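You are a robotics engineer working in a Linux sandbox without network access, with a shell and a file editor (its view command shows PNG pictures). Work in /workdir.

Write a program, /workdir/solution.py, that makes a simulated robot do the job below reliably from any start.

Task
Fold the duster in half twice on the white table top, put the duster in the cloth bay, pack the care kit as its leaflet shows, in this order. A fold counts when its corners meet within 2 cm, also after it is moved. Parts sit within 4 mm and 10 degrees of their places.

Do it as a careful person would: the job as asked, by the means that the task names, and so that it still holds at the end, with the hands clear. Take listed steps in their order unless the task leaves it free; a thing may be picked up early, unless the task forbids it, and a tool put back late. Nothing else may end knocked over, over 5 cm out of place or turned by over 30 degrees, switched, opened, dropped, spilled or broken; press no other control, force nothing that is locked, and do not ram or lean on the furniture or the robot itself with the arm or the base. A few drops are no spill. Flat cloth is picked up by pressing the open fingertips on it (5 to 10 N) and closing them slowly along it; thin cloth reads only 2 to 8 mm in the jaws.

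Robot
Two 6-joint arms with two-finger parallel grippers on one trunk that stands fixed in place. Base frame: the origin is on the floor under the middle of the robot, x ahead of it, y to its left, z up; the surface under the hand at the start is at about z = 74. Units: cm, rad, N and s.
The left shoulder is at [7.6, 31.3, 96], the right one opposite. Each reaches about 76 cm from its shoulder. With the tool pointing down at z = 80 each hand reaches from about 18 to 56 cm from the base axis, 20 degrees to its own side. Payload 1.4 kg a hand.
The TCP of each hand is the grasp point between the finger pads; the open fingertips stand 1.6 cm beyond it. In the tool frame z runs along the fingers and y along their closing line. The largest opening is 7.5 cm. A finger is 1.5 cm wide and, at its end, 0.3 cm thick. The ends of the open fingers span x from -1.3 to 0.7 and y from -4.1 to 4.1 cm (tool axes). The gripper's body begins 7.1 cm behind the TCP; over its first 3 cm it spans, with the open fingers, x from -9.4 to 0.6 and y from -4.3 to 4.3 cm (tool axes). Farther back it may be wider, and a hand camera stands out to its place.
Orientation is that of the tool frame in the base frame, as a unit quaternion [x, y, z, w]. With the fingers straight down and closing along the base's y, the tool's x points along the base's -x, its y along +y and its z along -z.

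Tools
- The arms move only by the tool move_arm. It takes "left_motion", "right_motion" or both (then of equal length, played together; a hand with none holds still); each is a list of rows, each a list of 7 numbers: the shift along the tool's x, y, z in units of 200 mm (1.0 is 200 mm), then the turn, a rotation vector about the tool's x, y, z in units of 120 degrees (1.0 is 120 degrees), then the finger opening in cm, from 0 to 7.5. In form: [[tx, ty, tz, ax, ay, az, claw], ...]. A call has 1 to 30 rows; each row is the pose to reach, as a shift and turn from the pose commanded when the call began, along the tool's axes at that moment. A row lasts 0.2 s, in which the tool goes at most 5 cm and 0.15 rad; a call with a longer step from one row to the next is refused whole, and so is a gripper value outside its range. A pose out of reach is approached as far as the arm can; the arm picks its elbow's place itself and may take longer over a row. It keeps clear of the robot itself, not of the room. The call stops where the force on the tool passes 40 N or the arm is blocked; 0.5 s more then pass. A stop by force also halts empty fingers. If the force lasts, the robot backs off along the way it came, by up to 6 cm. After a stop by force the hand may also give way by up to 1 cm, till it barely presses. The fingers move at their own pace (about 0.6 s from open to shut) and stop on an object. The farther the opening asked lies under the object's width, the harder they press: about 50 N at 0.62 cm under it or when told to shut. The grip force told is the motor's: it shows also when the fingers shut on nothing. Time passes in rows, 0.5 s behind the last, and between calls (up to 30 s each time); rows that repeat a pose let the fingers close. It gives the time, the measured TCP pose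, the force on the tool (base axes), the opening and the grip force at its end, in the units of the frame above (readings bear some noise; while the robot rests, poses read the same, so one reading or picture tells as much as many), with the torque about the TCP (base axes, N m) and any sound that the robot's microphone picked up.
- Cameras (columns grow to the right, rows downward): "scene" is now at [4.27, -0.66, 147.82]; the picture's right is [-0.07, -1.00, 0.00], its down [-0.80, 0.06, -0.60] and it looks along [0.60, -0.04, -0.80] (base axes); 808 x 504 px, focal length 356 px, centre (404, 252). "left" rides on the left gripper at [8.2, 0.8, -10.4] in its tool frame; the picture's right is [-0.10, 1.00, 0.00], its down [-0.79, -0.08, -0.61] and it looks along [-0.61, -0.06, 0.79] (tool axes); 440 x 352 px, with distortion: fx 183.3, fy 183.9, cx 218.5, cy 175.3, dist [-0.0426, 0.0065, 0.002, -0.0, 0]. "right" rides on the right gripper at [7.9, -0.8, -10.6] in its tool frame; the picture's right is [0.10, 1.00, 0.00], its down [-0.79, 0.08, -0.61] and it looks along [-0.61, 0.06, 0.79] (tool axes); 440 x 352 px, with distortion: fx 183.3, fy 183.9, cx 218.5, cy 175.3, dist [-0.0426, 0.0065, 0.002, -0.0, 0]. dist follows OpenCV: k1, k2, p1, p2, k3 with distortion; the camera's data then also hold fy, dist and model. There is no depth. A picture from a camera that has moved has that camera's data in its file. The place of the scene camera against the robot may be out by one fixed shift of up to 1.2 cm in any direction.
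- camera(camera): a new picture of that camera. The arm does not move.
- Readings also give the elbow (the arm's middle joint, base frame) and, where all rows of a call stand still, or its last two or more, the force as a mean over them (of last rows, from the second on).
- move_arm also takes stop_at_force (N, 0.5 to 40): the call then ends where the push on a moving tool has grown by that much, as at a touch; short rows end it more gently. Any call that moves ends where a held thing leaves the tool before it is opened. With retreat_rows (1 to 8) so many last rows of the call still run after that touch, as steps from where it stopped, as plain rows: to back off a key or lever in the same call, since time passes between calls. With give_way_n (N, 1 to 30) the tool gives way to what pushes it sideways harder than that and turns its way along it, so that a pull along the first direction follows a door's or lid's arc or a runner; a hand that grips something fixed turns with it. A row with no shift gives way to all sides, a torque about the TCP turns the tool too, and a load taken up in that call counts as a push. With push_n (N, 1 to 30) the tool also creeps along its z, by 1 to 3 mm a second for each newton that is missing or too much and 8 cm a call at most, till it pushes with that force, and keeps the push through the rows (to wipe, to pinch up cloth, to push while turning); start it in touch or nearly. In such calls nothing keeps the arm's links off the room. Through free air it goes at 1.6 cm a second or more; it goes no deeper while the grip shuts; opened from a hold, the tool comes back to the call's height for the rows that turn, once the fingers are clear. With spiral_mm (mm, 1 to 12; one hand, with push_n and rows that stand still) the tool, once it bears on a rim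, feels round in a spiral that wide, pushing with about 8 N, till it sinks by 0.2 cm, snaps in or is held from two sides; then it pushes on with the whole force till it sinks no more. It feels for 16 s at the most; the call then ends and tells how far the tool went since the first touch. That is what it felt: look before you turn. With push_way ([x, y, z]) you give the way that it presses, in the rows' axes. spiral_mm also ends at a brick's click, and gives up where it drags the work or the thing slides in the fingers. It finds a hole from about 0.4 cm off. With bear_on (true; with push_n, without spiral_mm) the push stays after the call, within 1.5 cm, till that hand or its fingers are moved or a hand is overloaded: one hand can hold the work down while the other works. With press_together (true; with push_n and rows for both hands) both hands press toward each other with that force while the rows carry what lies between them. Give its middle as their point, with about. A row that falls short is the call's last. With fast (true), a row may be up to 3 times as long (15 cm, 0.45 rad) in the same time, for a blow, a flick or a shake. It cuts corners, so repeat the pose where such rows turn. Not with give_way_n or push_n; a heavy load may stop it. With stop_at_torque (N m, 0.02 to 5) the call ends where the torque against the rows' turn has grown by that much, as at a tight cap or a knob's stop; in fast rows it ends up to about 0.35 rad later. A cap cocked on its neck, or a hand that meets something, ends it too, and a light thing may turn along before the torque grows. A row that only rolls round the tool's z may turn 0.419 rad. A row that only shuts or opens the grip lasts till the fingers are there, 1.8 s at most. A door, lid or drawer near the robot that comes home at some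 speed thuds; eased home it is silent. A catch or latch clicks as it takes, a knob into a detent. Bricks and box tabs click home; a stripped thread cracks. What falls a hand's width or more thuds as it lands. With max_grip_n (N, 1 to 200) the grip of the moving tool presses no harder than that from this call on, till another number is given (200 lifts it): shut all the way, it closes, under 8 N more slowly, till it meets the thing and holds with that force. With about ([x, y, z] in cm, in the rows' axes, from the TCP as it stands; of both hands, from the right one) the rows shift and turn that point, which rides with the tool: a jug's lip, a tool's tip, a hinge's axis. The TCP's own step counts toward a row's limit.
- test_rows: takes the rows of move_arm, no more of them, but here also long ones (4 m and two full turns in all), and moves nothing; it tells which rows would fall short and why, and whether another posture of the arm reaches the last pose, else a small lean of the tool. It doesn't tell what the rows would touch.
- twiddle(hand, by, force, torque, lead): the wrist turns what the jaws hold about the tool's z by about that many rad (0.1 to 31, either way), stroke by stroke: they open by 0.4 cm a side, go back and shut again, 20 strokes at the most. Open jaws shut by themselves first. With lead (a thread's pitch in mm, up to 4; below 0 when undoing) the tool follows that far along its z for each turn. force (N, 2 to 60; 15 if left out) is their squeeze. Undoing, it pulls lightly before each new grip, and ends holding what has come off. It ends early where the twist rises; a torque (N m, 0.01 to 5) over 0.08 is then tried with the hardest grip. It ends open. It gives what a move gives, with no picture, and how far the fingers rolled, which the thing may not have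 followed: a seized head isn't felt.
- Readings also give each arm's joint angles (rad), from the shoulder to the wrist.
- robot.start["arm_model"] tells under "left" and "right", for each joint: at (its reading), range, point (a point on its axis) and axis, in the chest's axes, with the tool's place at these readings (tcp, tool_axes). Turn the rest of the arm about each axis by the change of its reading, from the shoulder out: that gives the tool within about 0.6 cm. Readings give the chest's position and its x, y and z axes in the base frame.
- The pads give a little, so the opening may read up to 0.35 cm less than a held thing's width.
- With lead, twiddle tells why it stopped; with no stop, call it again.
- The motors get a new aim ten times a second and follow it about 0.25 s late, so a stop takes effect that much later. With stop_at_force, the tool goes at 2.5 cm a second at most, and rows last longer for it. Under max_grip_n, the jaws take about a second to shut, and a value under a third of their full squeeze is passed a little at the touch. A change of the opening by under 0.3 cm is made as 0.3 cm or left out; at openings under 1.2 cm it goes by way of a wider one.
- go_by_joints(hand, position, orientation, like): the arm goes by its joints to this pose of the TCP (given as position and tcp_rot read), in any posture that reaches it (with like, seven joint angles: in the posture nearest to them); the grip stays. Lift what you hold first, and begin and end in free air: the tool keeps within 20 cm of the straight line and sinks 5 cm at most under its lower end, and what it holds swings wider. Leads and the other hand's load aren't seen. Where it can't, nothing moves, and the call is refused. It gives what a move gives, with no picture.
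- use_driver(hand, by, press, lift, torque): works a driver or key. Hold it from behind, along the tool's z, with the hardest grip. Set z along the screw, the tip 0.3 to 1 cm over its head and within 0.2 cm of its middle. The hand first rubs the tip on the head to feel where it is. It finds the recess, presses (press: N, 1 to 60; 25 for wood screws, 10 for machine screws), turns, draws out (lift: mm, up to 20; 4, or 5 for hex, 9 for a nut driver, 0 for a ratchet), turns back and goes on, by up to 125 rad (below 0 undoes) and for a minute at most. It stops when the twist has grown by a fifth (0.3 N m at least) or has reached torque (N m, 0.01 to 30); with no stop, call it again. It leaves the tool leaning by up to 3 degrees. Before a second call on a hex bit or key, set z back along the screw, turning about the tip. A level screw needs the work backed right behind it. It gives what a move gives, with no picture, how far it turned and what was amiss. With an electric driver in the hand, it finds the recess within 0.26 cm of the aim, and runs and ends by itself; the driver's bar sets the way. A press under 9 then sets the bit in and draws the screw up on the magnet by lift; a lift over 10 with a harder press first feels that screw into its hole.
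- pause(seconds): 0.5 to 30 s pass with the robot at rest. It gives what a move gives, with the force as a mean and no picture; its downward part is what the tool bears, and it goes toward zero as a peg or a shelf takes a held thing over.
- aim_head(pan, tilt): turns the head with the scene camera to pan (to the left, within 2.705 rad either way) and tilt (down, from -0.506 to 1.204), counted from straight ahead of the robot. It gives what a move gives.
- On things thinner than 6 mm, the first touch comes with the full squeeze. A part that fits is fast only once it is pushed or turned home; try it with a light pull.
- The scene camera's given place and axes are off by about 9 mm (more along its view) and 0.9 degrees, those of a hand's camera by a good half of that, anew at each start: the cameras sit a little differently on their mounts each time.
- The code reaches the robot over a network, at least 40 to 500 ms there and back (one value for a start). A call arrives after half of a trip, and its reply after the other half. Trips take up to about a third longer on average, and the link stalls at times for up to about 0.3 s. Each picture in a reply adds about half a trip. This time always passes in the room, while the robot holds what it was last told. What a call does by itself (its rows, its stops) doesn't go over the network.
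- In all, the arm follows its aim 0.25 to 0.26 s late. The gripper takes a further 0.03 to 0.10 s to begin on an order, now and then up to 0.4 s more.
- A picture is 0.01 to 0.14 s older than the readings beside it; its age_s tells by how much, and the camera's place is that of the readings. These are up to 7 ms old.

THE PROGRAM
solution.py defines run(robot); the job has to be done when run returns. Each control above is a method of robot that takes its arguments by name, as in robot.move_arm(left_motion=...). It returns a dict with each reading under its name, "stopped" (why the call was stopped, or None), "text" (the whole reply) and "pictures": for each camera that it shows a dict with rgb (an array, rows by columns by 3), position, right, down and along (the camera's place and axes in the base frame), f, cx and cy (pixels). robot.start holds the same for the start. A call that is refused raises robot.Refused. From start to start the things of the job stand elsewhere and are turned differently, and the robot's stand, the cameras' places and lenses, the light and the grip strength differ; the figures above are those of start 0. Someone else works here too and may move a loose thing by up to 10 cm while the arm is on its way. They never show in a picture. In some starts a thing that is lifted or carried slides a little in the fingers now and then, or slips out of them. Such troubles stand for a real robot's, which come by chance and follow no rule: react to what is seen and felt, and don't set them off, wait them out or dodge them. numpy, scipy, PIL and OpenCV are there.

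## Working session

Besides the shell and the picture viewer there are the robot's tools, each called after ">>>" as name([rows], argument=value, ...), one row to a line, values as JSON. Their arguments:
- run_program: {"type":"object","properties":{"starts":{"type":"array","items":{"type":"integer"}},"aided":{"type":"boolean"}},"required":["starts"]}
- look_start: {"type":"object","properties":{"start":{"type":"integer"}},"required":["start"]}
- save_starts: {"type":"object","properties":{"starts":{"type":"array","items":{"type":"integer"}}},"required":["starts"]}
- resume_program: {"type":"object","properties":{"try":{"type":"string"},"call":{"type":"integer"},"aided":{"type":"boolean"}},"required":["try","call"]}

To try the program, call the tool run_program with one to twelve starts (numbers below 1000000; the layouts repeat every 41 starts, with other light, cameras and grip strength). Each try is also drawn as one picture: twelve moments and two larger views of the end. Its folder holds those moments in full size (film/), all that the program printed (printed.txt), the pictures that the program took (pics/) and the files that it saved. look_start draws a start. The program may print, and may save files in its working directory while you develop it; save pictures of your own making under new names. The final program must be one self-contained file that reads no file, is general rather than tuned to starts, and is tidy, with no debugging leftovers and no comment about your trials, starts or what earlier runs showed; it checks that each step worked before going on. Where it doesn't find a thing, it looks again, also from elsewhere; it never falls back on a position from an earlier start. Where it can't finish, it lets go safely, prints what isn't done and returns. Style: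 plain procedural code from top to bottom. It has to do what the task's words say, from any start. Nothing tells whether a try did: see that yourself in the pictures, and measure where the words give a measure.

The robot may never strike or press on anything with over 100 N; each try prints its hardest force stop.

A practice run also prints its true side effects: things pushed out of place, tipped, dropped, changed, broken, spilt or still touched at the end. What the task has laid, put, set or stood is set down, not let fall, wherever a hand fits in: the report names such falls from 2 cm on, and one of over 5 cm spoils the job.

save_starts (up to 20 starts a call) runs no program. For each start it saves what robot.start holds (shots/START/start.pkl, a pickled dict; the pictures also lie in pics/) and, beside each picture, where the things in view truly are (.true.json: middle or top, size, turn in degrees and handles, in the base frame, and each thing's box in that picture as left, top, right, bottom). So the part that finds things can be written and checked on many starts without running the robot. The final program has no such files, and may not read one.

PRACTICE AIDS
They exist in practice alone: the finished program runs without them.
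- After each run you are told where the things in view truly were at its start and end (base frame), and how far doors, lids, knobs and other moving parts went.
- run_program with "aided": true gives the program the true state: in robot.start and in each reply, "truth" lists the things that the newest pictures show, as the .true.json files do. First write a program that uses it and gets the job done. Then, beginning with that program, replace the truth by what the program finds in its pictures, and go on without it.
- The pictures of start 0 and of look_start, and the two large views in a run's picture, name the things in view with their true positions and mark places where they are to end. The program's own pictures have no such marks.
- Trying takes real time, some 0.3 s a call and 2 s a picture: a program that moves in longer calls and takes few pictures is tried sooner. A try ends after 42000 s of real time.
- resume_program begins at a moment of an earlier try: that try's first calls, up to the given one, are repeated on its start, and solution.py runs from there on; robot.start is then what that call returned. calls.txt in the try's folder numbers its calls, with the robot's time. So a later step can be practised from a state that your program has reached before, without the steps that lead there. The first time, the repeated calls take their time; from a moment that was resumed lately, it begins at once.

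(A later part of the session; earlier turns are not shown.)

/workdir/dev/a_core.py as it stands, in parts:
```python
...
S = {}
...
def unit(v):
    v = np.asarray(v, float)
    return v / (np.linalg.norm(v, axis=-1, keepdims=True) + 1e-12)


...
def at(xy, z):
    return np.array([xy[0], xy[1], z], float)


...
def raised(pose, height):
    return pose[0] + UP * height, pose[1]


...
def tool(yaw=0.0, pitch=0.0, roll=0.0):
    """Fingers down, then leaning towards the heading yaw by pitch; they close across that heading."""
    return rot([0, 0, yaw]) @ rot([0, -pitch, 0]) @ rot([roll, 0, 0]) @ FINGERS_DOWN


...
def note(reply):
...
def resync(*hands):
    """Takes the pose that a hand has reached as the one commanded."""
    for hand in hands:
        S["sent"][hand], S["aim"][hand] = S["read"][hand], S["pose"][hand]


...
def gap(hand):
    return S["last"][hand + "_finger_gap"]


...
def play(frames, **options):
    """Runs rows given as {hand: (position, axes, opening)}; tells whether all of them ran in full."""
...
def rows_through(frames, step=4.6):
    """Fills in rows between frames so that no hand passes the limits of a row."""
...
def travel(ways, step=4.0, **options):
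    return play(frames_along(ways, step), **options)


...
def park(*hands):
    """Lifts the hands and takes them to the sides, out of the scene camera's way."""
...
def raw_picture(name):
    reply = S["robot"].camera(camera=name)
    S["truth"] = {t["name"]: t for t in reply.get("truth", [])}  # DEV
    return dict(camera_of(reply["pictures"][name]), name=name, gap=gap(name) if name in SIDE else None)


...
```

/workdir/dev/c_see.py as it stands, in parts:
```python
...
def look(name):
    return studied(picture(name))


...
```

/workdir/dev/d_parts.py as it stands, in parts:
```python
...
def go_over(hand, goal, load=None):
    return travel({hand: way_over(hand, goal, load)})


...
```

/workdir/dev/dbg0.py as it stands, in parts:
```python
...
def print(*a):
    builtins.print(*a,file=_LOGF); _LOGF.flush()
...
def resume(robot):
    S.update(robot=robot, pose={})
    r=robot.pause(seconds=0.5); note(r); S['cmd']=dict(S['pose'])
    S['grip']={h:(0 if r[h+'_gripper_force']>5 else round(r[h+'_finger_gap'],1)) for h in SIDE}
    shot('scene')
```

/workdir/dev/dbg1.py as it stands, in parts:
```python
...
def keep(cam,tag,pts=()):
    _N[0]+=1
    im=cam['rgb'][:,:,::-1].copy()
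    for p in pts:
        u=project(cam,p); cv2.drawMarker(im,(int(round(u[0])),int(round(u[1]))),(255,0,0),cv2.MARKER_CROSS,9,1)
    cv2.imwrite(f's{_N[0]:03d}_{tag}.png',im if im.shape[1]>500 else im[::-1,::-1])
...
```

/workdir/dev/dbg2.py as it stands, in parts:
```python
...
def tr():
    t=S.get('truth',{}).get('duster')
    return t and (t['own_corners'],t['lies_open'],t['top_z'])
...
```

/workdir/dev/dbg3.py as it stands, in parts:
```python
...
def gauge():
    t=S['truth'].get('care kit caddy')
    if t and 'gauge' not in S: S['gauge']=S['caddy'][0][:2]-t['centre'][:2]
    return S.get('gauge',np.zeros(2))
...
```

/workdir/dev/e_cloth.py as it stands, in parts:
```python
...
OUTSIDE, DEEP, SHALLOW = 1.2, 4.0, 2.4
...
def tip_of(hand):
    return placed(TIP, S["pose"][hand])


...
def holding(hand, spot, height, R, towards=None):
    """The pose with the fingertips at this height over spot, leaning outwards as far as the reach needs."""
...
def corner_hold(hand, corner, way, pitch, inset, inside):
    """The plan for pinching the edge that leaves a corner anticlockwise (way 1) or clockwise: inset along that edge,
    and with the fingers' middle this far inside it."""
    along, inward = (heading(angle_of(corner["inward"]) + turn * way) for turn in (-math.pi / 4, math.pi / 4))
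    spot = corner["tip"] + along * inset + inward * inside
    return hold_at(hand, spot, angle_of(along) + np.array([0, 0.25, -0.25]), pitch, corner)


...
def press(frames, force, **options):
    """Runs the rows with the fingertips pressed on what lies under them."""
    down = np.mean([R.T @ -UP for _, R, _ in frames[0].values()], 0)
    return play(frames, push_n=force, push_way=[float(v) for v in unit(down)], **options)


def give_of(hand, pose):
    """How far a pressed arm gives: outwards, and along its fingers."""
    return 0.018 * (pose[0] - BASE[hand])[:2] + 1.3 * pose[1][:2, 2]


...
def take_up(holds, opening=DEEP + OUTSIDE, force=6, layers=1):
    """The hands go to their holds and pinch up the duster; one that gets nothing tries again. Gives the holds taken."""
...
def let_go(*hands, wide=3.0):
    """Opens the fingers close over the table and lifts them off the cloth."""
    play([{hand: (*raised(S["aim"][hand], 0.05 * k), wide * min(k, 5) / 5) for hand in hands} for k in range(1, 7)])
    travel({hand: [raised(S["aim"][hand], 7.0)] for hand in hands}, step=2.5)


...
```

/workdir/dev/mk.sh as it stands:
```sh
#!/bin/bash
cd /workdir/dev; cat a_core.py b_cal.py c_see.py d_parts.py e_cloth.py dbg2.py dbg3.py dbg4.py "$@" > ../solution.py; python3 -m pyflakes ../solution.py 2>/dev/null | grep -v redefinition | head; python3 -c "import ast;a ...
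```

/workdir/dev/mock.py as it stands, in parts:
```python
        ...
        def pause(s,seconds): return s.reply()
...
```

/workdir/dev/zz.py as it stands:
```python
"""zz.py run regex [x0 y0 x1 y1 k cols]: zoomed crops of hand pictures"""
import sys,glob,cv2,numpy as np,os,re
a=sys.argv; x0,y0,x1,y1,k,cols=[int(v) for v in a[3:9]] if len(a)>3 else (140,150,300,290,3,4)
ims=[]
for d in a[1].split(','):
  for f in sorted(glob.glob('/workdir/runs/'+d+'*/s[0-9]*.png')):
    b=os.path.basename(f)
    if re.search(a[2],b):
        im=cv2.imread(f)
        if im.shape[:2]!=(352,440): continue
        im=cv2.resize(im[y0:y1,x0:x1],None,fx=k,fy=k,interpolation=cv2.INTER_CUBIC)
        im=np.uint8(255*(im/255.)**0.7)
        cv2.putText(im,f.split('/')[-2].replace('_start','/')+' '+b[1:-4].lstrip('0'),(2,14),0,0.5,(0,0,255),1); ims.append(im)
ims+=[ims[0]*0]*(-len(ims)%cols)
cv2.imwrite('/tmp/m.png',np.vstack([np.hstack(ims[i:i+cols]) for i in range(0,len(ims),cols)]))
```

```bash
cd /workdir/dev; grep -E " 32[4-6]\.. s" ../runs/124_start14/calls.txt; sed -n 196,206p ../runs/125_start1/calls.txt; cat > v1.py <<'E'

def corner_now(i):
    raw_picture('scene'); return (np.array(tr()[0][i]) + at(gauge(), -74)).round(2)

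def dab(hand, spot, yaw, force, rows, to=None):
    S['grip'][hand] = 0.0
    pose = holding(hand, spot, 0.3, tool(yaw, 0.1))
    travel({hand: [raised(pose, 5)]})
    play(rows_through([{hand: (*raised(pose, up), 0.0)} for up in (1.0, 0.3, 0.3)], 1.5))
    frames = [{hand: (pose[0] - at(give_of(hand, pose), 0) * min(k / 4, 1), pose[1], 0.0)} for k in range(rows)]
    if to is not None:
        frames += [{hand: (frames[-1][hand][0] + at(to - spot, 0) * k / 10, pose[1], 0.0)} for k in range(1, 11)]
    press(frames, force, bear_on=True)
    keep(look(hand), 'pressed'); print('PRESSED', tip_of(hand), S['last'][hand + '_ft_force'], tr())
    travel({hand: [raised(S['aim'][hand], 5)]})
    keep(look(hand), 'after'); print('AFTER', tr())

def run(robot):
    resume(robot, '124_start14', 'edge19'); resync('left', 'right')
    c = corner_now(3); print('C3', c)
    inward = unit([1, -1.0])
    go_over('left', holding('left', c[:2], 6, tool(-0.78, 0.1))); keep(look('left'), 'before')
    dab('left', c[:2] + inward * 3, -0.78 - 1.0, 5, 6, c[:2] - inward * 0.0)
    dab('left', c[:2] + inward * 1.0, -0.78 - 1.0, 20, 30)
    c = corner_now(2); print('C2', c)
    inward = unit([-1, -1.0])
    go_over('left', holding('left', c[:2], 6, tool(-0.78, 0.1))); keep(look('left'), 'before')
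    dab('left', c[:2] + inward * 2, -0.78, 20, 30)
    dab('left', c[:2] + inward * 5, -0.78, 8, 6, c[:2] - inward * 1.0)
    for k in range(3):
        note(robot.pause(seconds=30)); print('WAIT', corner_now(3), corner_now(2), corner_now(1))
E
./mk.sh v1.py
```

```text
218 324.1 s move_arm
219 324.2 s camera
220 324.4 s test_rows
221 324.5 s camera
222 325.6 s pause
196 356.8 s move_arm
197 357.2 s camera
198 357.7 s test_rows
199 358.0 s test_rows
200 358.4 s test_rows
201 358.7 s test_rows
202 359.0 s test_rows
203 359.3 s test_rows
204 359.6 s test_rows
205 359.9 s test_rows
206 360.2 s test_rows
```

>>> resume_program(try="124_start14", call=222, aided=true)

```text
start 14: the program ran to its end; ended at 466 s after 44 calls; force stops 0; side effects: none; picture: runs/126_start14/film.png
truly, at the start (base frame, cm): duster middle [35.6, 2.2, 76.0], its own corners [[30.9, 1.5, 74.1], [37.1, -7.0, 74.1], [29.6, -0.6, 76.0], [33.2, 14.6, 74.1]], 22% lying open; white table top top [51.0, -2.0, 74.0], turned -90.0 degrees; cloth bay top [44.5, -34.5, 74.4], turned -90.0 degrees; worktop oil bottle middle [31.4, 37.7, 79.6], turned 133.0 degrees; green beeswax tin middle [48.7, 27.4, 76.3], turned -168.0 degrees; touch up pot middle [45.0, 39.6, 76.9], turned 2.0 degrees; cork block middle [34.3, 27.7, 77.7], turned 118.0 degrees; brown filler stick middle [22.6, 14.2, 77.0], turned 57.0 degrees; white filler stick middle [23.5, 41.7, 77.0], turned 75.0 degrees; black filler stick middle [34.0, 18.7, 77.0], turned 141.0 degrees; yellow filler stick middle [56.1, 31.6, 77.0], turned -2.0 degrees; care kit caddy middle [38.1, -34.5, 75.7], turned -90.0 degrees
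truly, at the end (base frame, cm): duster middle [42.8, 0.3, 74.1], its own corners [[28.9, -13.6, 74.6], [56.4, -14.0, 75.3], [57.3, 15.0, 74.9], [28.4, 14.5, 75.7]], 98% lying open; white table top top [51.0, -2.0, 74.0], turned -90.0 degrees; cloth bay top [44.5, -34.5, 74.4], turned -90.0 degrees; worktop oil bottle middle [31.4, 37.7, 79.6], turned 133.0 degrees; green beeswax tin middle [53.8, 44.8, 76.3], turned -147.0 degrees; cork block middle [42.3, 49.0, 77.7], turned 118.0 degrees; brown filler stick middle [32.4, 47.2, 77.0], turned 122.0 degrees; white filler stick middle [23.5, 41.7, 77.0], turned 75.0 degrees; black filler stick middle [38.5, 30.8, 77.0], turned -178.0 degrees; care kit caddy middle [38.1, -34.5, 75.7], turned -90.0 degrees
```

```bash
cd /workdir/dev; cat ../runs/126*/log.txt | tr -d '[],' | cut -c1-170; tail -5 ../runs/126*/printed.txt; python3 zz.py 126 '.' 120 140 320 320 2 5
```

```text
 325.6 C3 28.87 14.2   1.8 
 339.1 PRESSED 31.   12.67 74.03 0.8 -2.0 6.5 (29.0 -14.5 74.5 56.6 -13.9 75.4 56.9 13.8 75.5 28.7 13.8 75.9 0.96 75.9)
 340.2 AFTER (28.8 -14.0 74.6 56.2 -14.0 75.4 56.9 14.3 75.6 28.1 14.5 75.7 0.97 75.7)
 349.5 PRESSED 27.39 15.47 73.77 -0.7 -1.6 20.9 (28.8 -14.0 74.6 56.2 -14.0 75.4 56.9 14.3 75.6 28.1 14.5 75.1 0.97 75.6)
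 350.6 AFTER (28.8 -14.0 74.6 56.2 -14.0 75.4 56.9 14.3 75.6 28.2 14.5 75.7 0.97 75.7)
 350.6 C2 56.97 14.8   1.6 
 364.4 PRESSED 55.03 13.71 73.46 -4.7 1.3 21.3 (28.8 -14.0 74.6 56.2 -14.0 75.4 57.3 14.3 75.1 28.2 14.5 75.7 0.97 75.7)
 365.6 AFTER (28.8 -14.0 74.6 56.2 -14.0 75.4 57.3 14.3 75.1 28.2 14.5 75.7 0.97 75.7)
 371.9 PRESSED 55.85 14.33 73.82 -2.7 -2.0 10.9 (28.7 -13.8 74.5 56.1 -14.2 75.4 57.6 14.4 74.6 28.4 14.5 75.7 0.97 75.7)
 373.2 AFTER (28.9 -13.6 74.6 56.4 -14.0 75.3 57.3 15.0 74.9 28.4 14.5 75.7 0.98 75.7)
 403.9 WAIT 28.47 15.    1.7  57.37 15.5   0.9   56.47 -13.5    1.3 
 434.9 WAIT 28.47 15.    1.7  57.37 15.5   0.9   56.47 -13.5    1.3 
 465.9 WAIT 28.47 15.    1.7  57.37 15.5   0.9   56.47 -13.5    1.3 
```

View /tmp/m.png

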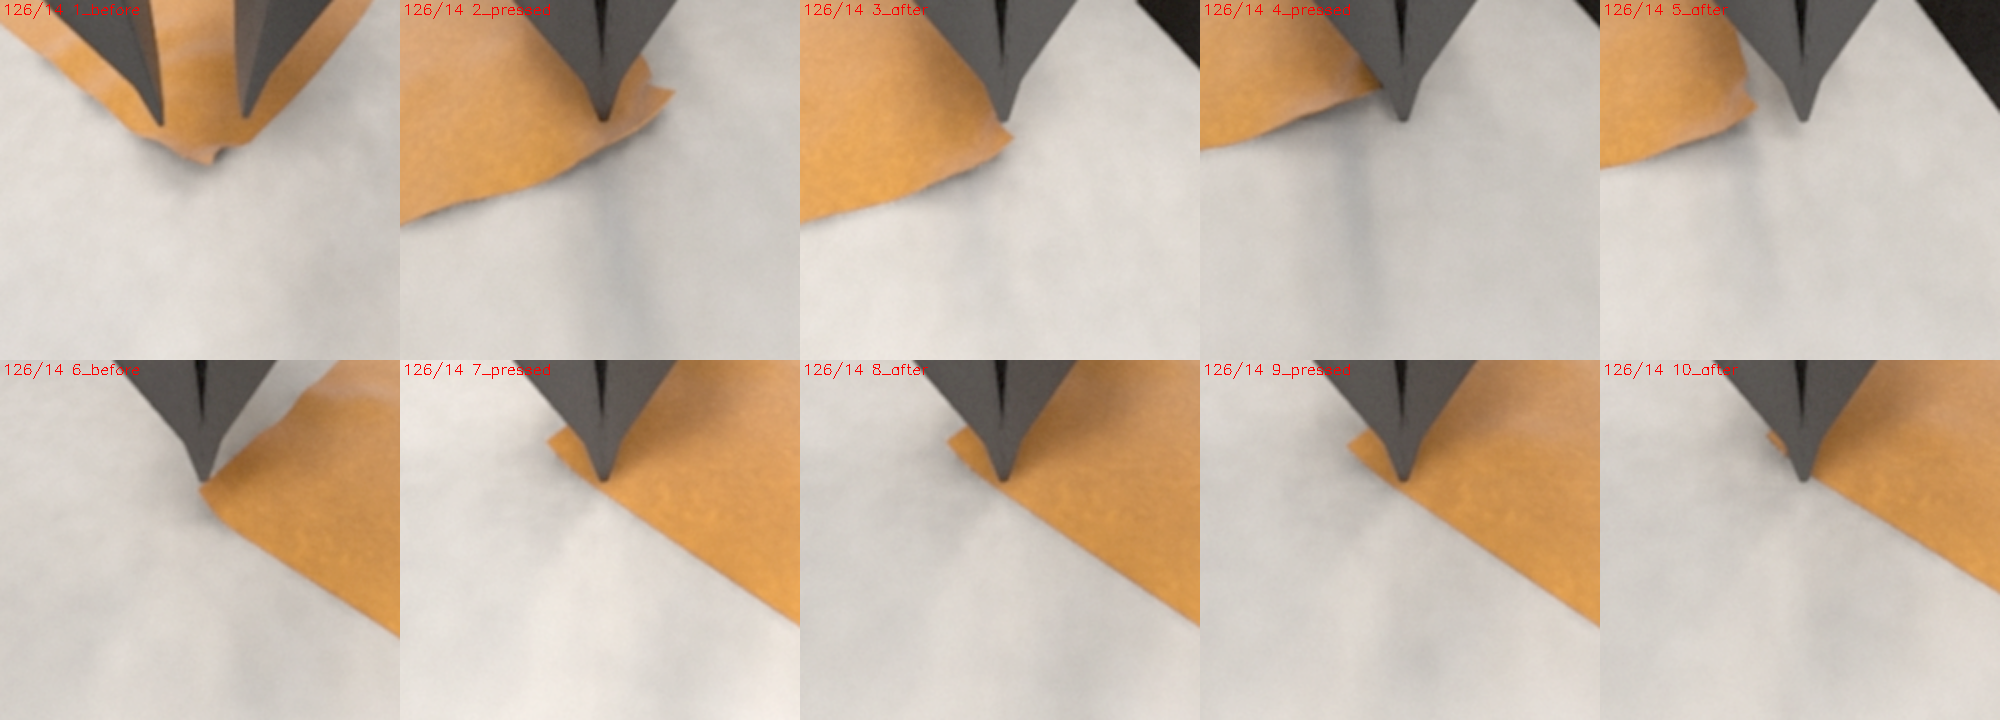

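```bash
cd /workdir/dev; cat > v2.py <<'E'

def corner_now(i):
    raw_picture('scene'); return (np.array(tr()[0][i]) + at(gauge(), -74)).round(2)

def hold_flat(hand, i, spot, yaw, times):
    S['grip'][hand] = 0.0
    pose = holding(hand, spot, 0.0, tool(yaw, 0.0))
    go_over(hand, raised(pose, 5))
    for t in times:
        play(rows_through([{hand: (*raised(pose, up), 0.0)} for up in (1.0, -0.3, -0.3, -0.3)], 1.5))
        keep(look(hand), 'pressed'); print('PRESSED', t, tip_of(hand), S['last'][hand + '_ft_force'], corner_now(i))
        if t: note(S['robot'].pause(seconds=t))
        travel({hand: [raised(pose, 5)] * 4})
        keep(look(hand), 'after'); print('AFTER', corner_now(i))

def flat_grip(hand, i, tip, inward, way, times):
    hold = corner_hold(hand, {'tip': tip, 'inward': inward}, way, 0.2, 1.0, (SHALLOW - OUTSIDE) / 2)
    for t in times:
        try:
            pose = take_up({hand: hold}, SHALLOW + OUTSIDE)[hand]['pose']
        except LostHold:
            print('LOST'); return
        keep(look(hand), 'got'); print('GOT', t, gap(hand), tip_of(hand), corner_now(i))
        note(S['robot'].pause(seconds=t))
        travel({hand: [raised(pose, 1.0)]}); let_go(hand)
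        keep(look(hand), 'after'); print('AFTER', corner_now(i))

def run(robot):
    resume(robot, '124_start14', 'edge19'); resync('left', 'right')
    c = corner_now(3); print('C3', c)
    hold_flat('left', 3, c[:2] + [0.2, -0.2], -0.78, (0, 10, 30))
    flat_grip('left', 3, c[:2], unit([1, -1.0]), 1, (1, 20)); park('left')
    c = corner_now(1); print('C1', c)
    hold_flat('right', 1, c[:2] + [-0.3, 0.3], 0.3, (0, 10, 30))
    c = corner_now(0); print('C0', c)
    flat_grip('right', 0, c[:2], unit([1, 1.0]), -1, (1, 20))
E
./mk.sh v2.py
```

```text
(no output)
```

>>> resume_program(try="124_start14", call=222, aided=true)

```text
start 14: the program ran to its end; ended at 600 s after 142 calls; force stops 0; side effects: none; picture: runs/127_start14/film.png
truly, at the start (base frame, cm): duster middle [35.6, 2.2, 76.0], its own corners [[30.9, 1.5, 74.1], [37.1, -7.0, 74.1], [29.6, -0.6, 76.0], [33.2, 14.6, 74.1]], 22% lying open; white table top top [51.0, -2.0, 74.0], turned -90.0 degrees; cloth bay top [44.5, -34.5, 74.4], turned -90.0 degrees; worktop oil bottle middle [31.4, 37.7, 79.6], turned 133.0 degrees; green beeswax tin middle [48.7, 27.4, 76.3], turned -168.0 degrees; touch up pot middle [45.0, 39.6, 76.9], turned 2.0 degrees; cork block middle [34.3, 27.7, 77.7], turned 118.0 degrees; brown filler stick middle [22.6, 14.2, 77.0], turned 57.0 degrees; white filler stick middle [23.5, 41.7, 77.0], turned 75.0 degrees; black filler stick middle [34.0, 18.7, 77.0], turned 141.0 degrees; yellow filler stick middle [56.1, 31.6, 77.0], turned -2.0 degrees; care kit caddy middle [38.1, -34.5, 75.7], turned -90.0 degrees
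truly, at the end (base frame, cm): duster middle [40.8, 0.0, 74.1], its own corners [[26.2, -14.2, 74.4], [55.3, -14.2, 74.6], [55.1, 14.8, 75.4], [26.8, 14.1, 75.3]], 100% lying open; white table top top [51.0, -2.0, 74.0], turned -90.0 degrees; worktop oil bottle middle [31.4, 37.7, 79.6], turned 133.0 degrees; green beeswax tin middle [53.8, 44.8, 76.3], turned -147.0 degrees; touch up pot middle [45.0, 39.6, 76.9], turned 2.0 degrees; cork block middle [42.3, 49.0, 77.7], turned 118.0 degrees; brown filler stick middle [32.4, 47.2, 77.0], turned 122.0 degrees; white filler stick middle [23.5, 41.7, 77.0], turned 75.0 degrees; black filler stick middle [38.5, 30.8, 77.0], turned -178.0 degrees; yellow filler stick middle [56.1, 31.6, 77.0], turned -2.0 degrees; care kit caddy middle [38.1, -34.5, 75.7], turned -90.0 degrees; folded shorts middle [36.0, 78.8, 76.4], turned -89.0 degrees; folded shorts middle [35.4, 77.9, 74.8], turned -91.0 degrees
```

```bash
cd /workdir/dev; grep -v "bear\|corner " ../runs/127*/log.txt | tr -d '[],' | cut -c1-170; tail -5 ../runs/127*/printed.txt; python3 zz.py 127 'pressed|after|got' 150 170 290 300 2 7
```

```text
 325.6 C3 28.87 14.2   1.8 
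 332.9 PRESSED 0 29.31 13.93 73.94 -0.1 0.9 4.8 28.87 14.3   0.  
 334.8 AFTER 28.67 14.4   1.2 
 336.9 PRESSED 10 29.24 14.   73.93 -0.1 1.1 5.0 28.57 14.7   0.  
 349.3 AFTER 28.57 14.6   0.9 
 351.5 PRESSED 30 29.26 13.96 73.93 0.3 0.3 3.5 28.47 14.8   0.  
 384.0 AFTER 28.57 14.6   0.8 
 406.5    shut (0.15 56.1)
 407.7    pinch left 29.07 13.5  down -0.01  0.19 -0.14 got  0.63 -0.11 -0.11 gap 0.15 56.2 (3 array(-0.3  0.8))
 407.7 GOT 1 0.15 28.9  13.77 76.98 28.97 14.4   4.4 
 413.8 AFTER 27.67 14.6   1.4 
 429.6    PLAY stopped in row 8 (left hand): the held thing left the tool; the commanded pose is now the measured one 
 435.7    shut (0.15 27.7)
 436.9    pinch left 28.17 14.   down -0.1   0.09 -0.09 got  0.6  -0.22 -0.07 gap 0.15 27.4 (3 array(-0.9  0.6))
 436.9 GOT 20 0.15 28.56 13.97 77.09 28.57 14.5   4.5 
 462.0 AFTER 26.97 14.6   1.4 
 468.4 C1  55.97 -12.6    1.3 
 474.8 PRESSED 0  56.2  -12.52  74.36 0.0 0.1 3.1  56.67 -12.6    0.  
 476.7 AFTER  56.57 -12.6    0.7 
 478.8 PRESSED 10  56.46 -12.46  74.37 1.9 0.4 2.3  56.87 -12.5    0.  
 491.2 AFTER  56.67 -12.5    0.6 
 493.3 PRESSED 30  56.47 -12.46  74.39 -1.4 -0.4 2.2  57.07 -12.5    0.  
 525.8 AFTER  56.77 -12.6    0.6 
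 525.8 C0  28.77 -13.6    0.6 
 545.4    shut (0.15 55.8)
 546.6    pinch right  29.31 -12.87 down -0.01 -0.13 -0.36 got  0.55  0.14 -0.35 gap 0.11 56.8 (0 array(-0.5 -0.5))
 546.6 GOT 1 0.11  29.26 -13.07  76.64  29.07 -12.3    3.7 
 552.6 AFTER  27.57 -13.4    0.4 
 573.1    shut (0.48 6.8)
 574.3    pinch right  28.27 -12.8  down -0.03 -0.05 -0.27 got  0.53  0.03 -0.27 gap 0.15 55.8 (0 array(-0.6 -0.1))
 574.3 GOT 20 0.15  28.17 -13.35  76.96  27.97 -13.3    4.4 
 599.5 AFTER  26.27 -13.7    0.4 
```

View /tmp/m.png

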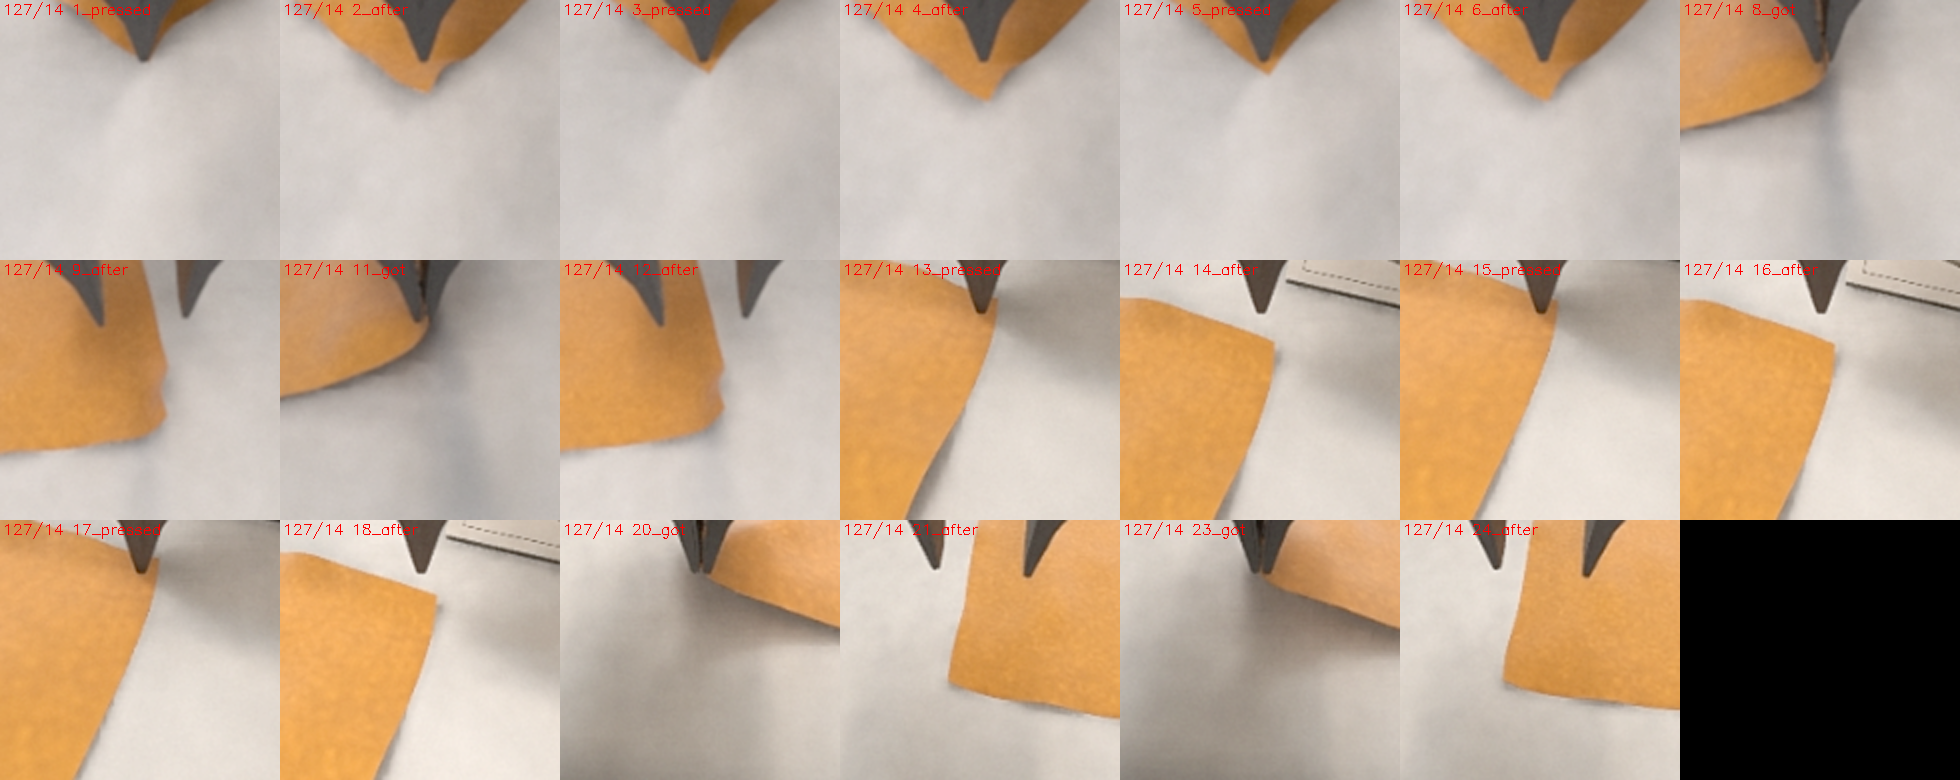

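```bash
cd /workdir/dev; ls -la; wc -l a_core.py b_cal.py c_see.py d_parts.py e_cloth.py; cat e_cloth.py
```

```text
total 1116
drwxr-xr-x 2 agent agent  4096 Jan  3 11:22 .
drwxr-xr-x 8 agent agent  4096 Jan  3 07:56 ..
-rw-r--r-- 1 agent agent 15570 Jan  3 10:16 a_core.py
-rw-r--r-- 1 agent agent 15510 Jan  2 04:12 a_core_v7.py
-rw-r--r-- 1 agent agent  8430 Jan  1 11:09 b_cal.py
-rw-r--r-- 1 agent agent 17088 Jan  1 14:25 c_see.py
-rw-r--r-- 1 agent agent  1830 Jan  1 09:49 cl0.py
-rw-r--r-- 1 agent agent  7289 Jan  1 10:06 cl1.py
-rw-r--r-- 1 agent agent  5766 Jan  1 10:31 cl2.py
-rw-r--r-- 1 agent agent  6121 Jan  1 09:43 core0.py
-rw-r--r-- 1 agent agent  9940 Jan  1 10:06 core1.py
-rw-r--r-- 1 agent agent   635 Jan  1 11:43 crop.py
-rw-r--r-- 1 agent agent 33578 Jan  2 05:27 d_parts.py
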